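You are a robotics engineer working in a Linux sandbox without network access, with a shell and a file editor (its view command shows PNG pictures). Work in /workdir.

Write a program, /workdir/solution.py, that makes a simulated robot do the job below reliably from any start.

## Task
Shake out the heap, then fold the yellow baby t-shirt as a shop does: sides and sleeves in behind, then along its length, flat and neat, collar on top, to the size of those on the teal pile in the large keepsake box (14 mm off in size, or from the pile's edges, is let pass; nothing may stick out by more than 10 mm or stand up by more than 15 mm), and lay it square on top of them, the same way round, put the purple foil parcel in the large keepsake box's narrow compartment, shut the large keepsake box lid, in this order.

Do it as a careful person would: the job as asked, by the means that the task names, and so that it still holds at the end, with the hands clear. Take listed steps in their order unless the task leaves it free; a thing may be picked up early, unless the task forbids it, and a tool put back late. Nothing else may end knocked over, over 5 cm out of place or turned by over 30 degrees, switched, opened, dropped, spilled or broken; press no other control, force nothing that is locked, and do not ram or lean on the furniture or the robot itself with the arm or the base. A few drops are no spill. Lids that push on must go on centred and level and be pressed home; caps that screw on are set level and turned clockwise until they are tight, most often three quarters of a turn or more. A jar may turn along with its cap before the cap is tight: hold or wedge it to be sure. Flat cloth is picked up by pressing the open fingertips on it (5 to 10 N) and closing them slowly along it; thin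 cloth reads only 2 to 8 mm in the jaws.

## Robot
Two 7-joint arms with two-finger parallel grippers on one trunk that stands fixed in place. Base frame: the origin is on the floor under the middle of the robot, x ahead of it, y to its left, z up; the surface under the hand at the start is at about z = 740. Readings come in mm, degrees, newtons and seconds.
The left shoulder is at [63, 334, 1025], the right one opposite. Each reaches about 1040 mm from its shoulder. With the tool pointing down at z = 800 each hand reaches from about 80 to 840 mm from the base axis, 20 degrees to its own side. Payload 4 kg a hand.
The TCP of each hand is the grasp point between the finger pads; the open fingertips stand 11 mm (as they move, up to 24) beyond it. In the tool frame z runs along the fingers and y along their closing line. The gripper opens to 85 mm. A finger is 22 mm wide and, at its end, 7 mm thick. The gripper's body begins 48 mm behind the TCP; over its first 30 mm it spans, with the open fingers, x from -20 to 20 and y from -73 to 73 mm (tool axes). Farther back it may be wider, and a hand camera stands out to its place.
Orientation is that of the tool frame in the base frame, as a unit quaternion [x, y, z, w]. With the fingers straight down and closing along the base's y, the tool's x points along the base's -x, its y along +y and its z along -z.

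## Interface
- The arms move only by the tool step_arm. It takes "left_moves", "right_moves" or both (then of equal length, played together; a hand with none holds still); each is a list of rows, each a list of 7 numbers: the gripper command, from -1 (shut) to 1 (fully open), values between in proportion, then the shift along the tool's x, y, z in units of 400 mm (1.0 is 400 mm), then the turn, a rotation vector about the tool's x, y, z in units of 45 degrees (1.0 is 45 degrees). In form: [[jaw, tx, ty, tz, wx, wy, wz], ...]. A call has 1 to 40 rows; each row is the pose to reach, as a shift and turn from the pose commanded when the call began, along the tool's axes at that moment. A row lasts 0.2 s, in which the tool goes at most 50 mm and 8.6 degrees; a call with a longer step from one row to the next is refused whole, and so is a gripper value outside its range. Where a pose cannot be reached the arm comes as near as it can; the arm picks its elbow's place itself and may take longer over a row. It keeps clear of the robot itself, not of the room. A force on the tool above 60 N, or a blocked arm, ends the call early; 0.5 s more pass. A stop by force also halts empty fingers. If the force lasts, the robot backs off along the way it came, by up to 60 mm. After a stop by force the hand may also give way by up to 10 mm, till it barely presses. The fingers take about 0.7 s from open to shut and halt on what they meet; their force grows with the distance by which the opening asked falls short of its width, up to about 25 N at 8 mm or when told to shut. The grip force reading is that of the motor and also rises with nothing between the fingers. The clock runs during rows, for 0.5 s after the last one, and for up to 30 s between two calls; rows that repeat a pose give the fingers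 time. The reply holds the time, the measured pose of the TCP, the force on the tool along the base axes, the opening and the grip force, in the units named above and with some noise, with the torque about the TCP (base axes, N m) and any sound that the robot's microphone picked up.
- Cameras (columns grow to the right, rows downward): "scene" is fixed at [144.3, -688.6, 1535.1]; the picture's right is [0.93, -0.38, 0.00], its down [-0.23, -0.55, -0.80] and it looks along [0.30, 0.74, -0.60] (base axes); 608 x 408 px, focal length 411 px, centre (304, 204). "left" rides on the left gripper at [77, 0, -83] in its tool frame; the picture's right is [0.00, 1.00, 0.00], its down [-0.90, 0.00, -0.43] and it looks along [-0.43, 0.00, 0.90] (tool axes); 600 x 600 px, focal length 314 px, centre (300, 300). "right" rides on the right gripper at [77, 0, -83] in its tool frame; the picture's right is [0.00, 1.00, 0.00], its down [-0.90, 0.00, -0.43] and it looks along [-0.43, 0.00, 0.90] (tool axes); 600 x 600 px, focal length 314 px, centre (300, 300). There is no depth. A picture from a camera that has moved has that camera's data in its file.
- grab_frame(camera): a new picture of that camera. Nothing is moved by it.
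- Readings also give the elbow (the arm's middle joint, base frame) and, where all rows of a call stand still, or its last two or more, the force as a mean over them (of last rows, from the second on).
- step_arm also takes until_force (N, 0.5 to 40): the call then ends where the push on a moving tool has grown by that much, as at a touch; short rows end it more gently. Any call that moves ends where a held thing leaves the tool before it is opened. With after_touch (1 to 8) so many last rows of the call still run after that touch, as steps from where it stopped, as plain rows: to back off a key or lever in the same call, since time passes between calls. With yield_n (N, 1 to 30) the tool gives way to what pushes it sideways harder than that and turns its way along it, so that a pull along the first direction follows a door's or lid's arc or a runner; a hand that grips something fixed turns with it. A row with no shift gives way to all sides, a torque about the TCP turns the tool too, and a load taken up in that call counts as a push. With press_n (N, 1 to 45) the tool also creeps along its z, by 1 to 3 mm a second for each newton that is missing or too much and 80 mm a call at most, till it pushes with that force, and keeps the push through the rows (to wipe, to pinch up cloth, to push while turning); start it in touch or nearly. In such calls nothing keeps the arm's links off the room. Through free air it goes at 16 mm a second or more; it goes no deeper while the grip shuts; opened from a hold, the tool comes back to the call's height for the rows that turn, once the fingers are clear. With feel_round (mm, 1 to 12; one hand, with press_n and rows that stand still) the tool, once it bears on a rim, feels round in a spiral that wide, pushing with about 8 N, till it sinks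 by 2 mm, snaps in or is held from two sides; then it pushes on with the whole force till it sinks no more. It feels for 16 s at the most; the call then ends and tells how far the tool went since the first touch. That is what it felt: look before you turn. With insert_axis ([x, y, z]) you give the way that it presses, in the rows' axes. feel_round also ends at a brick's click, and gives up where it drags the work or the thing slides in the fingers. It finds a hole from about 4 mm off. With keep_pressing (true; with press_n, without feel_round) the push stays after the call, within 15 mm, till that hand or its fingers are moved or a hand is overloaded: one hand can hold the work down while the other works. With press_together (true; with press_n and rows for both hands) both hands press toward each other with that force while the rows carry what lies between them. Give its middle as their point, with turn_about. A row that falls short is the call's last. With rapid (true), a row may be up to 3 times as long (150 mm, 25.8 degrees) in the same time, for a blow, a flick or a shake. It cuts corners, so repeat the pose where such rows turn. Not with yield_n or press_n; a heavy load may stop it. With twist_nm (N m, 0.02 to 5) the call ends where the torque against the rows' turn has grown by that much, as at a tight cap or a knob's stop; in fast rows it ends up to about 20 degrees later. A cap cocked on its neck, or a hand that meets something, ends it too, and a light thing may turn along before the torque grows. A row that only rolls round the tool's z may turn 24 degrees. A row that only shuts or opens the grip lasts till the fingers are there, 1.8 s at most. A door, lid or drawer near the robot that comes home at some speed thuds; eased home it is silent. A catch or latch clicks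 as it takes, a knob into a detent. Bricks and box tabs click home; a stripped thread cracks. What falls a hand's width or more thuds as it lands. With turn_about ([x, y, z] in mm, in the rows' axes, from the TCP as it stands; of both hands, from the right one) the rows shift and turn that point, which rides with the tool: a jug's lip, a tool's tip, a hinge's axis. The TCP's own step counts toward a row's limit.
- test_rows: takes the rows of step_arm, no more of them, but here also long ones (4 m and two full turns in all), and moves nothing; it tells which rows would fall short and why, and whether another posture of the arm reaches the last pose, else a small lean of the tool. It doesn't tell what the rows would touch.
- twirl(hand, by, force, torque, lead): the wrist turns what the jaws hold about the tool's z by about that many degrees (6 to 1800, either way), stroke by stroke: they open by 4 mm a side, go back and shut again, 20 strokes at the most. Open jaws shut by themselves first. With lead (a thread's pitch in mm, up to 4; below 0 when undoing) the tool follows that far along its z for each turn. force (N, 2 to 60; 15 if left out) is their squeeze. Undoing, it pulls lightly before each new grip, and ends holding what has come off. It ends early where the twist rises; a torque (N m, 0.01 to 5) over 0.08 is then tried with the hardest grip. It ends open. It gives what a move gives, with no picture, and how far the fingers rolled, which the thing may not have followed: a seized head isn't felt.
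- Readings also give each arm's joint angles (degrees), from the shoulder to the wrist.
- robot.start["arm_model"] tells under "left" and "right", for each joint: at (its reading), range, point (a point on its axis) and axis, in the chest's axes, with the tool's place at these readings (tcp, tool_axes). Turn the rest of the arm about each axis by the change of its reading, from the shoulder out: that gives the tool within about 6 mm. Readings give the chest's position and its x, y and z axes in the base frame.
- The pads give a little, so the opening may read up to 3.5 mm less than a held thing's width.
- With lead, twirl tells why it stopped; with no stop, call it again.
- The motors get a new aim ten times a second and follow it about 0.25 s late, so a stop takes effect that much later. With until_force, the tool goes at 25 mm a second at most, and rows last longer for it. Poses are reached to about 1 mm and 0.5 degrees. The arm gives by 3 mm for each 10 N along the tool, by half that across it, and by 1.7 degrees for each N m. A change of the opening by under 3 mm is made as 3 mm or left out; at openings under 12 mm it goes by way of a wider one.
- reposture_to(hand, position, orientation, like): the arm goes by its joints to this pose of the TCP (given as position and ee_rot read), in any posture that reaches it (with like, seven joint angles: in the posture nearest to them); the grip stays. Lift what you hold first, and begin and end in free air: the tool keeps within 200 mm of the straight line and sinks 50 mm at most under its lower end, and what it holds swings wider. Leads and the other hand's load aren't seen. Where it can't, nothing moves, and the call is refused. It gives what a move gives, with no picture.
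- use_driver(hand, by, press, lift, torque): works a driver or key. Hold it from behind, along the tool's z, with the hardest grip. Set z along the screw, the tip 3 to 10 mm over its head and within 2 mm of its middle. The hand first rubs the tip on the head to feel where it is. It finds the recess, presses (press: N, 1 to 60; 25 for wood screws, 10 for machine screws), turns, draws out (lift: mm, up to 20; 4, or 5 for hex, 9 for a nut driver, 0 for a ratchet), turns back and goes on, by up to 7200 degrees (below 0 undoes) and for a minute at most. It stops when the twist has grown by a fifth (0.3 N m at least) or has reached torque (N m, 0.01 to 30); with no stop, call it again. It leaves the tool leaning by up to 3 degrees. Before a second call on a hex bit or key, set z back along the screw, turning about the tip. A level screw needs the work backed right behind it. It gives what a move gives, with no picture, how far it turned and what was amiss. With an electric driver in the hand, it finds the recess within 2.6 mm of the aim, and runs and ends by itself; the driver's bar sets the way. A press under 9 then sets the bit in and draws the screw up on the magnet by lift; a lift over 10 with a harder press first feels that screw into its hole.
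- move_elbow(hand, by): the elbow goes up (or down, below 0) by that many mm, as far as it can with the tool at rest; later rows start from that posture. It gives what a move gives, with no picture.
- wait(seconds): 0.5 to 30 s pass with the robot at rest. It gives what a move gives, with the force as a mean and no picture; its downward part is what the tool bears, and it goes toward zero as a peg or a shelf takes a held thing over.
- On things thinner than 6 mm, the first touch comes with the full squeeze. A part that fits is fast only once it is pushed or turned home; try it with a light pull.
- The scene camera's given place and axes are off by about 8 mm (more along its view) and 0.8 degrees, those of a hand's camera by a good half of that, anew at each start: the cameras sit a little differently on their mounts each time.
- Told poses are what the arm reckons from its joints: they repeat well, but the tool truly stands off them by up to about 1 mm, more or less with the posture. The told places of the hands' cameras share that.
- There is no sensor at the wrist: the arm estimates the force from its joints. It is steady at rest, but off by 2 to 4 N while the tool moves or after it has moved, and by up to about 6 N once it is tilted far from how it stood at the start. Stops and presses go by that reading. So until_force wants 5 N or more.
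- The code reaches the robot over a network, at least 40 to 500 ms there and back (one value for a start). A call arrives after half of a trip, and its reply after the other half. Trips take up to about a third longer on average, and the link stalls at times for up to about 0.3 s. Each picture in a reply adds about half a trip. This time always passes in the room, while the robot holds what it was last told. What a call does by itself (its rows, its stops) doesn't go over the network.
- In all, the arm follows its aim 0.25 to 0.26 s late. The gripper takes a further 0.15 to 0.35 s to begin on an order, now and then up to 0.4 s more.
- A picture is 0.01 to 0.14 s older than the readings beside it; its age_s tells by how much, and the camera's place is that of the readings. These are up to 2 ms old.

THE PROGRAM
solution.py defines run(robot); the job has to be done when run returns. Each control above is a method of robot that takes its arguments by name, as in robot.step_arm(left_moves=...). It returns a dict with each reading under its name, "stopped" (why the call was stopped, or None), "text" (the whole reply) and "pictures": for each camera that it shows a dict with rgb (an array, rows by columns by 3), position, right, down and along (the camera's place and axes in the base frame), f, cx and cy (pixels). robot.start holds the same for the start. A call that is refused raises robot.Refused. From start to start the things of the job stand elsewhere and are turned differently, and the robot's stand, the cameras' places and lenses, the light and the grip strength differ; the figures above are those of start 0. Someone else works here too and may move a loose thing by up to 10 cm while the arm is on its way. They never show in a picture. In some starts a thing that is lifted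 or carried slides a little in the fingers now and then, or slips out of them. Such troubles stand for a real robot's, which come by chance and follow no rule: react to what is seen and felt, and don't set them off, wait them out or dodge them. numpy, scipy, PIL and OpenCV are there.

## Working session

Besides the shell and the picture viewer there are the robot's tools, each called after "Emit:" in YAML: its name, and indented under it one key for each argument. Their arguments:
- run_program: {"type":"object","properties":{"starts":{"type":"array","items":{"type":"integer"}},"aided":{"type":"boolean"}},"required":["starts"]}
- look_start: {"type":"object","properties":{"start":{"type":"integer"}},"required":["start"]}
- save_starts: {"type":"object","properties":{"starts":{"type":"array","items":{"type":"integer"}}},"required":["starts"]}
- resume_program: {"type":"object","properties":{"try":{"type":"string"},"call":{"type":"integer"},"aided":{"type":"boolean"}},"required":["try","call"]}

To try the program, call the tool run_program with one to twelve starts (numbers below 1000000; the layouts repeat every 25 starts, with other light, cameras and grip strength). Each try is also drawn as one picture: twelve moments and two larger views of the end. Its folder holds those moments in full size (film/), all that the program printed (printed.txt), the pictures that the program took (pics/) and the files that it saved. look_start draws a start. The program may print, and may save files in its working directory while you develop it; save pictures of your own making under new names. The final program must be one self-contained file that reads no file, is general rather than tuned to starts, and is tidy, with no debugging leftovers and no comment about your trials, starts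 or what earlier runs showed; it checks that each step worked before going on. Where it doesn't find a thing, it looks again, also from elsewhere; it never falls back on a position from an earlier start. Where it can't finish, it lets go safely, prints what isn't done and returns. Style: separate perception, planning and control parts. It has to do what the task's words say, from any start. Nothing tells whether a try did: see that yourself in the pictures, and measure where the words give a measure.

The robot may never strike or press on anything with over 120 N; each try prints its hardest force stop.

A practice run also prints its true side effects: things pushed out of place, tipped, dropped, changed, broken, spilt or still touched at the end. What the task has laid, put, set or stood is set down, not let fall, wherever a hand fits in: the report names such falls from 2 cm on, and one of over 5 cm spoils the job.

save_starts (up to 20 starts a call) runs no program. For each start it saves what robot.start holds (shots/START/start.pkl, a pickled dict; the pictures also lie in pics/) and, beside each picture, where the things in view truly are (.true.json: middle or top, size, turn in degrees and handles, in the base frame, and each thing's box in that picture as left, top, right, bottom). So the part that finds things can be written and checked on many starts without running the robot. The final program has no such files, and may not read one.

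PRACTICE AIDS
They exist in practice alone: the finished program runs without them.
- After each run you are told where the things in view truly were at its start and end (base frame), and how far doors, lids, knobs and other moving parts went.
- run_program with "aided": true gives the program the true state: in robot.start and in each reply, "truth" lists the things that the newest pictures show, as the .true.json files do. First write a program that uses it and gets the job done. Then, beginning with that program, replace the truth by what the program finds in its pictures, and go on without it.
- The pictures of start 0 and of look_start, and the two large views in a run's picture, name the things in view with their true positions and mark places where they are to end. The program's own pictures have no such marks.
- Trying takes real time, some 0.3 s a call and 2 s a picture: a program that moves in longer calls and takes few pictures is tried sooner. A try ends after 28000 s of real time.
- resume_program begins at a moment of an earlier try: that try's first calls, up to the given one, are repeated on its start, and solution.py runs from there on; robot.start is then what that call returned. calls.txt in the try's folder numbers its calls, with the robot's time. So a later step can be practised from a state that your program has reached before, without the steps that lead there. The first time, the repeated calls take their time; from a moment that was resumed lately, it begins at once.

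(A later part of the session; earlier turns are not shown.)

```bash
cd /workdir; ls; ls src dev; wc -l src/*; cat src/p0_head*; cat src/p1_see*
```

```text
__pycache__
dev
pics
runs
shots
solution.py
src
start0
view
dev:
S.py
__pycache__
build.py
clr.py
ctl.py
dry.py
dryv.py
e1.py
e2.py
e3.py
e4.py
e5.py
e6.py
ed.py
edges.json
exp005.py
exp006.py
exp007.py
exp010.py
fake.py
geo.py
kin.py
lastpics.py
lg.py
looks.py
mk.sh
mkr.sh
mkres.py
mont.py
relief.py
res_state.py
rr.py
show.py
summ.py
sv.py
t1.py
t10.py
t11.py
t12.py
t12e.py
t13.py
t14.py
t15.py
t16.py
t17.py
t2.py
t20.py
t21.py
t22.py
t23.py
t24.py
t25.py
t26.py
t27.py
t28.py
t29.py
t3.py
t30.py
t31.py
t32.py
t33.py
t34.py
t35.py
t36.py
t37.py
t4.py
t5.py
t6.py
t7.py
t8.py
t9.py
tail.py
v.py
vlib.py
vr.py

src:
p0_head.py
p1_see.py
p2_plan.py
p3_move.py
p4_job.py
   94 src/p0_head.py
  454 src/p1_see.py
  376 src/p2_plan.py
  170 src/p3_move.py
  410 src/p4_job.py
 1504 total
"""Shake out and fold the yellow t-shirt, lay it on the pile in the keepsake box, put the
parcel in the narrow compartment and shut the lid.

Units are mm and degrees, in the base frame.  The parts are: geometry, perception (pictures to
places), planning (places to collision-free hand paths), control (paths to robot calls), and
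the job, which strings them together and checks each step.
"""
from contextlib import suppress
from dataclasses import dataclass
from itertools import combinations, permutations, product

import cv2
import numpy as np
from scipy.ndimage import distance_transform_edt, map_coordinates
from scipy.optimize import least_squares, minimize
from scipy.signal import find_peaks
from scipy.spatial.transform import Rotation

HANDS = ('left', 'right')
SIDE = {'left': 1, 'right': -1}
OTHER = {'left': 'right', 'right': 'left'}
UP = np.array([0., 0., 1.])

NOMINAL_TABLE = 740.
BOX_HALF = np.array([120.5, 138.3])     # front to hinge, side to side
BOX_HEIGHT = 84.
BOX_WALL = 6.
SLOT_OFFSET = -101.                   # middle of the narrow compartment, across the box
SLOT_FLOOR = 42.
DIVIDER_OFFSET = -68.
DIVIDER_HEIGHT = 64.
LID_LENGTH = 242.
LID_THICKNESS = 20.
LID_OPEN = 102.
PILE_HEIGHT = 44.
PILE_SIZE = np.array([178., 163.])    # collar to fold, side to side
PARCEL_SIZE = np.array([90., 40., 36.])
SHIRT_LENGTH = 355.
SHIRT_WIDTH = 257.
SHIRT_SPAN = 400.


class Setback(Exception):
    """A step did not go as planned."""


# ======================================================================================
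# Geometry
# ======================================================================================

def wrap(angle, period=360.):
    return (angle + period / 2) % period - period / 2


def heading(angle):
    """Level unit vector(s) of a compass angle."""
    a = np.radians(angle)
    return np.stack([np.cos(a), np.sin(a), np.zeros_like(a)], -1)


def bearing(v):
    v = np.asarray(v, float)
    return np.degrees(np.arctan2(v[..., 1], v[..., 0]))


def length(v):
    return np.linalg.norm(v, axis=-1)


def unit(v):
    return v / np.maximum(length(v), 1e-9)[..., None]


@dataclass
class Frame:
    """A level frame: u runs along its yaw, v to the left of that."""
    origin: np.ndarray
    yaw: float

    @property
    def axes(self):
        return np.array([heading(self.yaw), heading(self.yaw + 90.), UP])

    def at(self, u, v, height=0.):
        return self.origin + np.stack(np.broadcast_arrays(u, v, height), -1) @ self.axes

    def local(self, points):
        return (np.asarray(points) - self.origin) @ self.axes.T


def lid_point(box, out, across, angle=LID_OPEN, above=0.):
    """A point of the lid, `out` from the hinge and `above` its underside."""
    c, s = np.cos(np.radians(angle)), np.sin(np.radians(angle))
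    return box.at(BOX_HALF[0] - out * c + above * s, across, BOX_HEIGHT + out * s + above * c)


# ======================================================================================
# Perception
# ======================================================================================

class Picture:
    """A picture with its camera; `mount` corrects the camera's told place and axes."""

    def __init__(self, raw, mount=np.zeros(6)):
        self.raw = raw
        axes = np.array([raw['right'], raw['down'], raw['along']], float).T
        self.place = np.asarray(raw['position'], float) + axes @ mount[:3]
        self.axes = axes @ Rotation.from_rotvec(mount[3:], degrees=True).as_matrix()
        self.focal = raw['f']
        self.centre = np.array([raw['cx'], raw['cy']]) - .5

    @property
    def rgb(self):
        return np.asarray(self.raw['rgb'], np.float32)[..., :3]

    def project(self, points):
        p = (np.asarray(points, float) - self.place) @ self.axes
        return self.centre + self.focal * p[..., :2] / np.maximum(p[..., 2:], 1e-3)

    def rays(self, pixels):
        p = (np.asarray(pixels, float) - self.centre) / self.focal
        return unit(np.concatenate([p, np.ones_like(p[..., :1])], -1) @ self.axes.T)

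    def on_plane(self, pixels, height):
        rays = self.rays(pixels)
        return self.place + rays * (height - self.place[2]) / rays[..., 2:]

    def sample(self, image, points):
        """The values of an image at a table of points; 0 outside the picture."""
        pixels = self.project(points).astype(np.float32)
        return cv2.remap(image.astype(np.float32), pixels[..., 0], pixels[..., 1], cv2.INTER_LINEAR)

    def colour(self, name):
        """Mask of one of the scene's colours, from ratios that hold in light and shade."""
        r, g, b = np.log(cv2.GaussianBlur(self.rgb, (0, 0), .8) + 4.).transpose(2, 0, 1)
        red, warm, lit = r - g, g - b, np.maximum(r, g) > np.log(36.)
        if name == 'purple':
            return (red > .3) & (warm < -.45) & (b > np.log(24.))
        return lit & {'yellow': (red > -.1) & (warm > .42) & (warm - red > .3),
                      'rich yellow': (red > -.1) & (red < .45) & (warm - red > .5),
                      'glare': (g > np.log(232.)) & (warm > .2) & (abs(red) < .1),
                      'print': (red > .55) & (warm > .15),
                      'teal': (red < -.34) & (warm > -.15) & (warm < .3),
                      'table': (red > -.36) & (red < -.06) & (warm > .05) & (warm < .42),
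                      'sheet': (abs(red) < .12) & (abs(warm) < .2) & (g > np.log(95.)),
                      'wood': (red + warm > .26) & (red > .02) & (warm > .05)}[name]

    def unobstructed(self):
        """The part of a hand camera's picture that its open fingers leave free."""
        mask = np.zeros(self.rgb.shape[:2], bool)
        mask[2:int(self.centre[1] + .14 * self.focal), 2:-2] = True
        return mask


class Chart:
    """A level, square-meshed map: columns run along the frame's u, rows along its v."""

    def __init__(self, frame, half_u, half_v, step):
        self.frame, self.step, self.corner = frame, step, -np.array([half_u, half_v], float)
        self.u, self.v = np.meshgrid(np.arange(-half_u, half_u, step), np.arange(-half_v, half_v, step))
        self.points = frame.at(self.u, self.v)

    def mask(self, picture, mask):
        return picture.sample(mask, self.points) > .5

    def place(self, cells):
        uv = self.corner + self.step * np.asarray(cells, float)
        return self.frame.at(uv[..., 0], uv[..., 1])


def disc(radius):
    size = 2 * max(1, int(round(radius))) + 1
    return cv2.getStructuringElement(cv2.MORPH_ELLIPSE, (size, size))


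def morph(mask, operation, radius):
    return cv2.morphologyEx(mask.astype(np.uint8), operation, disc(radius)) > 0


def outline(mask):
    """The outer contour of a mask's largest patch, or None."""
    found, _ = cv2.findContours(mask.astype(np.uint8), cv2.RETR_EXTERNAL, cv2.CHAIN_APPROX_NONE)
    return max(found, key=cv2.contourArea)[:, 0] if found else None


def largest_patch(mask):
    """The largest patch of a mask, with its holes filled."""
    patch, contour = np.zeros(mask.shape, np.uint8), outline(mask)
    if contour is not None:
        cv2.fillPoly(patch, [contour], 1)
    return patch > 0


def table_matches(pictures, table):
    """Spots of the table's grain seen in two pictures: rows of (i, j, pixel i, pixel j, weight)."""
    middle = np.mean([p.place for p in pictures], 0)
    chart = Chart(Frame(np.r_[middle[0] + 60., middle[1], table], 0.), 400, 640, 2.)
    half, search = 18, 10
    grains, bare = [], []
    for p in pictures:
        grey = p.sample(np.log(p.rgb.mean(2) + 8.), chart.points)
        grain = cv2.GaussianBlur(grey, (0, 0), 1.3) - cv2.GaussianBlur(grey, (0, 0), 5.)
        grain /= np.sqrt(cv2.GaussianBlur(grain ** 2, (0, 0), 6.) + 1e-4)
        grains.append(np.pad(grain, half + search))
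        mask = morph(chart.mask(p, (p.colour('table') | p.colour('sheet')) & p.unobstructed()), cv2.MORPH_CLOSE, 2)
        bare.append(cv2.erode(mask.astype(np.uint8), np.ones((49, 49)), borderValue=0) > 0)
    rows = []
    for i, j in combinations(range(len(pictures)), 2):
        for r, c in np.argwhere((bare[i] & bare[j])[::14, ::14]) * 14:
            window = np.s_[r:r + 2 * (half + search) + 1, c:c + 2 * (half + search) + 1]
            tile = grains[i][window][search:-search, search:-search]
            score = cv2.matchTemplate(grains[j][window], tile, cv2.TM_CCOEFF_NORMED)
            _, peak, _, (x, y) = cv2.minMaxLoc(score)
            if peak < .35 or not (0 < x < 2 * search and 0 < y < 2 * search):
                continue
            n = score[y - 1:y + 2, x - 1:x + 2]
            twist = (n[2, 2] + n[0, 0] - n[0, 2] - n[2, 0]) / 4
            bend = -np.array([[n[1, 2] + n[1, 0] - 2 * peak, twist], [twist, n[2, 1] + n[0, 1] - 2 * peak]])
            sharpness = np.linalg.eigvalsh(bend)[0]
            if sharpness > .01:
                shift = [x - search, y - search] + np.linalg.solve(bend, [n[1, 2] - n[1, 0], n[2, 1] - n[0, 1]]) / 2
                rows.append([i, j, *pictures[i].project(chart.place([c, r])),
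                             *pictures[j].project(chart.place([c, r] + shift)), np.sqrt(sharpness / (1.05 - peak))])
    return np.array(rows).reshape(-1, 7)


def calibrate_mount(raws, table):
    """How a hand camera truly sits: the correction that makes its views of the table agree."""
    matches = table_matches([Picture(raw) for raw in raws], table)
    spread = np.array([4., 4., 6., .45, .45, .45])

    def disagreement(x):
        spots = np.zeros((2, len(matches), 3))
        for k, raw in enumerate(raws):
            picture = Picture(raw, x * spread)
            for end in (0, 1):
                seen = matches[:, end] == k
                spots[end, seen] = picture.on_plane(matches[seen, 2 + 2 * end:4 + 2 * end], table)
        return np.r_[(2. * (spots[0] - spots[1])[:, :2] * matches[:, 6:]).ravel(), .6 * x]

    return least_squares(disagreement, np.zeros(6), loss='soft_l1', f_scale=.7).x * spread


def find_table(pictures, table):
    """The table top's extent: near and far x, right and left y."""
    chart = Chart(Frame(np.array([650., 0., table]), 0.), 550, 1200, 3.)
    green = sum(chart.mask(p, p.colour('table') & p.unobstructed()) for p in pictures) > 0
    green = morph(green, cv2.MORPH_OPEN, 4)
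    xs, ys = np.flatnonzero(green.sum(0) > 60), np.flatnonzero(green.sum(1) > 40)
    if not len(xs) or not len(ys):
        return None
    (near, right, _), (far, left, _) = chart.place([[xs[0], ys[0]], [xs[-1], ys[-1]]])
    return near, far, right, left


def box_edges(box):
    """Points just inside and just outside the rim's three free edges and the lid's two sides."""
    t = np.linspace(-.9, .9, 25)
    rim = [(-BOX_HALF[0] + 0 * t, BOX_HALF[1] * t, 1., 0.)]
    rim += [(BOX_HALF[0] * t, s * BOX_HALF[1] + 0 * t, 0., -s) for s in (1., -1.)]
    return [np.concatenate([box.at(u + du * d, v + dv * d, BOX_HEIGHT) for u, v, du, dv in rim] +
                           [lid_point(box, 70. + 60. * t, s * (BOX_HALF[1] - d)) for s in (1., -1.)])
            for d in (2.5, -2.5)]


def locate_box(pictures, table):
    """The open box, roughly: around the teal pile, turned so that rim and lid fall on wood."""
    chart = Chart(Frame(np.array([600., 0., table + PILE_HEIGHT]), 0.), 400, 900, 3.)
    patches = [largest_patch(morph(chart.mask(p, p.colour('teal') & p.unobstructed()), cv2.MORPH_OPEN, 2))
               for p in pictures]
    best = int(np.argmax([patch.sum() for patch in patches]))
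    if patches[best].sum() * chart.step ** 2 < .4 * PILE_SIZE.prod():
        return None
    pile, picture = chart.points[patches[best]].mean(0), pictures[best]
    wood = cv2.GaussianBlur(picture.colour('wood') - .5, (0, 0), 2.) * picture.unobstructed()
    t = np.linspace(-1., 1., 15)

    def match(box):
        def ring(grow, height):
            a, b = BOX_HALF + grow
            return np.concatenate([box.at(a * t, b, height), box.at(a * t, -b, height), box.at(-a, b * t, height)])
        lid = lid_point(box, np.array([[20.], [70.], [120.]]), 120. * t).reshape(-1, 3)
        beyond = np.concatenate([ring(18., BOX_HEIGHT), ring(18., 0.)]).reshape(2, -1, 3)
        return (picture.sample(wood, np.array([ring(-6., BOX_HEIGHT), lid])).sum()
                - picture.sample(wood, beyond).min(0).sum())

    guesses = [Frame(Frame(pile, yaw).at(du, dv, -PILE_HEIGHT), yaw)
               for yaw, du, dv in product(range(-60, 61, 4), range(-24, 25, 12), range(-56, -7, 12))]
    return max(guesses, key=match)


def refine_box(picture, box):
    """The box, finely, from a picture taken over it; None where its edges aren't there."""
    r, _, b = picture.rgb.transpose(2, 0, 1)
    warmth = np.clip((r - b) / (.35 * cv2.GaussianBlur(r, (0, 0), 6.) + 8.), 0., 1.)

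    def moved(d):
        return Frame(box.at(d[0], d[1]), box.yaw + d[2] / 2.)

    def contrast(d, image):
        inside, outside = picture.sample(image, np.array(box_edges(moved(d))))
        return -np.mean(inside - outside)

    soft = cv2.GaussianBlur(warmth, (0, 0), 2.5)
    shift = min(product(range(-20, 21, 5), range(-20, 21, 5), range(-12, 13, 4)), key=lambda d: contrast(d, soft))
    for image, reach in ((soft, 3.), (cv2.GaussianBlur(warmth, (0, 0), .8), 1.5)):
        fit = minimize(contrast, shift, (image,), 'Nelder-Mead',
                       options=dict(initial_simplex=shift + reach * np.eye(4, 3), xatol=.1, fatol=1e-3))
        shift = fit.x
    return moved(shift) if fit.fun < -.3 else None


def extent(local):
    """Low and high bounds in u and v of a patch's points, stray ones left out."""
    return np.percentile(local[:, :2], [.3, 99.7], axis=0)


def find_pile(picture, box):
    """The middle of the pile's top, turned as the box."""
    chart = Chart(Frame(box.at(0., 0., PILE_HEIGHT - 6.), box.yaw), *BOX_HALF, 1.)
    patch = largest_patch(morph(chart.mask(picture, picture.colour('teal')), cv2.MORPH_OPEN, 3))
    if patch.sum() < .6 * PILE_SIZE.prod():
        return None
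    return Frame(box.at(*extent(box.local(chart.points[patch])).mean(0), PILE_HEIGHT), box.yaw)


def find_parcel(picture, floor, allowed):
    """The parcel's foot (u along its length), by fitting its silhouette; `allowed` tests places."""
    count, labels, stats, middles = cv2.connectedComponentsWithStats(
        morph(picture.colour('purple'), cv2.MORPH_CLOSE, 2).astype(np.uint8))
    corners = np.array(list(product((-.5, .5), (-.5, .5), (0., 1.)))) * PARCEL_SIZE
    directions = heading(np.arange(0., 360., 10.))[:, :2].T
    fits = []
    for i in range(1, count):
        middle = picture.on_plane(middles[i], floor + PARCEL_SIZE[2] / 2)
        scale = ((middle - picture.place) @ picture.axes[:, 2]) / picture.focal
        if scale < 0 or not allowed(middle) or not 1500 < stats[i, cv2.CC_STAT_AREA] * scale ** 2 < 9000:
            continue
        seen = (outline(labels == i) @ directions).max(0)

        def gap(p):
            model = picture.project(Frame(np.r_[p[:2], floor], p[2]).at(*corners.T))
            return ((model @ directions).max(0) - seen) * scale + p[3]

        fit = min((least_squares(gap, [*middle[:2], yaw, 0.], loss='soft_l1') for yaw in (0., 60., 120.)),
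                  key=lambda f: f.cost)
        fits.append((np.sqrt(np.mean(fit.fun ** 2)) + abs(fit.x[3]) / 3., Frame(np.r_[fit.x[:2], floor], fit.x[2])))
    error, parcel = min(fits, key=lambda f: f[0], default=(np.inf, None))
    return parcel if error < 5. else None


def shirt_mask(picture):
    """The yellow shirt, with the print and the washed-out patches that adjoin it."""
    yellow = morph(picture.colour('yellow'), cv2.MORPH_OPEN, 1)
    either = yellow | picture.colour('print') | picture.colour('glare')
    either |= picture.colour('wood') & morph(picture.colour('print'), cv2.MORPH_DILATE, 4)
    _, labels = cv2.connectedComponents(either.astype(np.uint8))
    return np.isin(labels, np.unique(labels[yellow])) & either


def inside_box(box, points, margin=0.):
    return np.all(abs(box.local(points)[..., :2]) < BOX_HALF + margin, -1)


def box_silhouette(picture, box):
    """The part of a picture that the box and its open lid take up."""
    mask = np.zeros(picture.rgb.shape[:2], np.uint8)
    t = np.linspace(0., 1., 7)
    u, v, h = np.meshgrid(BOX_HALF[0] * (2 * t - 1), BOX_HALF[1] * (2 * t - 1), [0., BOX_HEIGHT])
    for points in (box.at(u, v, h).reshape(-1, 3), lid_point(box, LID_LENGTH * t[:, None], v[:, 0, 0]).reshape(-1, 3)):
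        points = points[unit(points - picture.place) @ picture.axes[:, 2] > .2]
        if len(points) > 2:
            cv2.fillConvexPoly(mask, cv2.convexHull(picture.project(points).astype(np.int32)), 1)
    return morph(mask, cv2.MORPH_DILATE, 2)


def locate_shirt(pictures, table, bounds, box):
    """Roughly where the shirt lies on the table."""
    near, far, right, left = bounds
    chart = Chart(Frame(np.array([(near + far) / 2, (right + left) / 2, table + 20.]), 0.),
                  (far - near) / 2, (left - right) / 2, 3.)
    patches = [largest_patch(morph(chart.mask(p, shirt_mask(p) & ~box_silhouette(p, box)), cv2.MORPH_OPEN, 4))
               for p in pictures]
    patch = max(patches, key=np.sum)
    return chart.points[patch].mean(0) - 20. * UP if patch.sum() * chart.step ** 2 > 9000 else None


class Footprint:
    """The shirt's outline on the table: what all the pictures agree to be cloth."""

    def __init__(self, pictures, middle, bounds, box):
        self.chart = chart = Chart(Frame(middle, 0.), 360, 360, 1.)
        agreed, seen = np.ones(chart.u.shape, bool), np.zeros(chart.u.shape, bool)
        printed = np.zeros(chart.u.shape, bool)
        for p in pictures:
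            free = p.unobstructed() & ~box_silhouette(p, box)
            view = chart.mask(p, free)
            agreed &= chart.mask(p, shirt_mask(p)) | ~view
            seen |= view
            printed |= chart.mask(p, p.colour('print') & free)
        x, y = chart.points[..., 0], chart.points[..., 1]
        on_table = (x > bounds[0] - 25) & (y > bounds[2] - 10) & (y < bounds[3] + 10)
        self.mask = largest_patch(morph(morph(agreed & seen & on_table, cv2.MORPH_CLOSE, 2), cv2.MORPH_OPEN, 2))
        self.area = self.mask.sum()
        if self.area < 6000:
            raise Setback('the shirt is not where it was')
        self.cut_off = (morph(self.mask, cv2.MORPH_DILATE, 4) & ~seen).sum() > 60
        self.print_area = (printed & self.mask).sum()
        self.middle = chart.points[self.mask].mean(0)
        self.rim = resample(chart.place(outline(self.mask)))
        self.depths = distance_transform_edt(self.mask) - distance_transform_edt(~self.mask)

    def depth(self, points):
        """How far inside the outline the points lie; below 0 outside."""
        cells = (self.chart.frame.local(points)[..., :2] - self.chart.corner) / self.chart.step
        return map_coordinates(self.depths, [cells[..., 1], cells[..., 0]], order=1, mode='nearest')

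    def covers(self, points):
        return self.depth(points) > 0


def resample(loop):
    """A closed line, smoothed, as points 1 mm apart, running counter-clockwise."""
    loop = np.mean([np.roll(loop, k, 0) for k in range(-2, 3)], 0)
    if np.cross(loop, np.roll(loop, -1, 0))[:, 2].sum() < 0:
        loop = loop[::-1]
    closed = np.vstack([loop, loop[:1]])
    run = np.r_[0., np.cumsum(length(np.diff(closed, axis=0)))]
    return np.stack([np.interp(np.arange(0., run[-1]), run, c) for c in closed.T], 1)


def sharp_corners(rim, arm, least):
    """Indices of the convex corners that turn by at least so many degrees within `arm` mm."""
    turn = wrap(bearing(np.roll(rim, -arm, 0) - rim) - bearing(rim - np.roll(rim, arm, 0)))
    peak = turn >= np.max([np.roll(turn, k) for k in range(-arm, arm + 1)], 0)
    return np.flatnonzero(peak & (turn > least))


def heap_cuffs(footprint):
    """The two likeliest cuffs of a crumpled shirt, the right-hand one first.

    A cuff in plain view is a short, straight edge between two sharp corners, far out from the
    middle; the other one is taken to be the point of the outline farthest from it.
    """
    rim = footprint.rim
    reach = length(rim - footprint.middle)
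    cuffs = [(reach[i] + reach[j], i if reach[i] > reach[j] else j, (rim[i] + rim[j]) / 2)
             for i, j in permutations(sharp_corners(rim, 10, 50.), 2)
             if 40 < length(rim[i] - rim[j]) < 85 and (j - i) % len(rim) < 1.25 * length(rim[i] - rim[j])]
    _, corner, middle = max(cuffs, key=lambda c: c[0], default=(0., reach.argmax(), rim[reach.argmax()]))
    return sorted([rim[corner], rim[length(rim - middle).argmax()]], key=lambda p: p[1])


def hanging_cloth(picture):
    cloth = picture.colour('yellow') & morph(picture.colour('rich yellow'), cv2.MORPH_DILATE, 6)
    return largest_patch(morph(morph(cloth, cv2.MORPH_CLOSE, 2), cv2.MORPH_OPEN, 4))


def hanging_tips(pictures, grip):
    """The low ends of a shirt that hangs from `grip`: where dips of its outline meet in all pictures."""
    sightings = []
    for p in pictures:
        cloth = hanging_cloth(p)
        bottom = np.pad((cloth * np.arange(len(cloth))[:, None]).max(0), 1)
        dips = find_peaks(bottom, height=bottom.max() - 60, prominence=5, distance=25)[0]
        columns = np.arange(len(bottom))
        sightings.append([p.rays([columns[(abs(columns - c) < 30) & (bottom > bottom[c] - 12)].mean() - 1., bottom[c]])
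                          for c in dips])
    places, meetings = np.array([p.place for p in pictures]), []
    for choice in product(*[range(len(rays)) for rays in sightings]):
        across = np.array([np.eye(3) - np.outer(rays[k], rays[k]) for rays, k in zip(sightings, choice)])
        tip = np.linalg.solve(across.sum(0), np.einsum('nij,nj->i', across, places))
        miss = length(np.einsum('nij,nj->ni', across, tip - places)).max()
        if miss < 16. and length((tip - grip)[:2]) < 125. and 270. < grip[2] - tip[2] < 395.:
            meetings.append((miss + length((tip - grip)[:2] - (0., 25.)) / 20., tip))
    tips = []
    for _, tip in sorted(meetings, key=lambda m: m[0]):
        if all(abs(tip[0] - other[0]) > 40. or abs(tip[1] - other[1]) > 70. for other in tips):
            tips.append(tip)
    return tips[:2]


def find_hem(footprint):
    """The hem as (frame at its middle with u into the shirt, width), or None."""
    rim, best = footprint.rim, (.5, None)
    u, v = np.meshgrid(np.linspace(20., 140., 9), np.linspace(-.42, .42, 11))
    for i, j in permutations(sharp_corners(rim, 16, 32.), 2):
        width = length(rim[j] - rim[i])
        if not 190 < width < 290 or (j - i) % len(rim) > 1.3 * width:
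            continue
        hem = Frame((rim[i] + rim[j]) / 2, bearing(rim[j] - rim[i]) + 90.)
        edge = hem.local(np.roll(rim, -i, 0)[:(j - i) % len(rim)])[:, 0]
        beside = max(footprint.covers(hem.at(u[0], s * (width / 2 + 45.))).mean() for s in (1, -1))
        score = (footprint.covers(hem.at(u, v * width)).mean() - beside
                 - abs(width - SHIRT_WIDTH) / 300. - abs(edge).max() / 65.)
        if score > best[0]:
            best = (score, (hem, width))
    return best[1]


class FlatShirt:
    """A spread shirt, in a frame between the collar's tips with u toward the hem."""
    TOP = np.array([[12., 0.], [10., 16.], [5., 32.], [1., 45.], [11., 62.], [21., 80.], [31., 98.]])
    FLANK = np.c_[np.linspace(175., 315., 6), np.full(6, SHIRT_WIDTH / 2)]

    def __init__(self, footprint, hem):
        self.footprint = footprint
        half = np.vstack([self.TOP, self.FLANK])
        model = np.vstack([half, half * [1, -1]])
        depth = hem.local(footprint.rim)[:, 0].max()
        guess = Frame(hem.at(depth, 0.), wrap(hem.yaw + 180.))

        def moved(d):
            return Frame(guess.at(d[0], d[1]), guess.yaw + d[2] / 4.)

        def gaps(d):
            return footprint.depth(moved(d).at(*model.T))

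        fit = least_squares(gaps, np.zeros(3), loss='soft_l1', f_scale=3.,
                            jac=lambda d: np.stack([(gaps(d + e) - gaps(d - e)) / 2 for e in np.eye(3)], 1))
        self.frame = moved(fit.x)
        self.misfit = np.sort(abs(fit.fun))[-3]
        self.length = depth


def extreme(footprint, frame, du, dv, u_range=(-np.inf, np.inf)):
    """The outline's farthest point in a direction, as (u, v) in the frame."""
    rim = frame.local(footprint.rim)[:, :2]
    rim = rim[(rim[:, 0] > u_range[0]) & (rim[:, 0] < u_range[1])]
    reach = rim @ unit(np.array([du, dv], float))
    return rim[reach > reach.max() - 1.5].mean(0)


def edge_line(footprint, frame, side, u_range):
    """The outline's edge on one side of the frame's u axis, as (slope, v at u = 0)."""
    rim = frame.local(footprint.rim)
    rim = rim[(rim[:, 0] > u_range[0]) & (rim[:, 0] < u_range[1]) & (side * rim[:, 1] > 0)]
    if len(rim) < 20:
        raise Setback('the shirt has lost its shape')
    return least_squares(lambda line: np.polyval(line, rim[:, 0]) - rim[:, 1], [0., np.median(rim[:, 1])],
                         loss='soft_l1', f_scale=3.).x


def strip_frame(footprint, frame, u_range=(45., 310.)):
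    """The frame along the middle of a shirt whose sides are folded, from the collar's end."""
    slope, offset = np.mean([edge_line(footprint, frame, side, u_range) for side in (1, -1)], 0)
    middle = Frame(frame.at(0., offset), frame.yaw + np.degrees(np.arctan(slope)))
    return Frame(middle.at(np.mean([extreme(footprint, middle, -1., .25 * side)[0] for side in (1, -1)]), 0.), middle.yaw)
```

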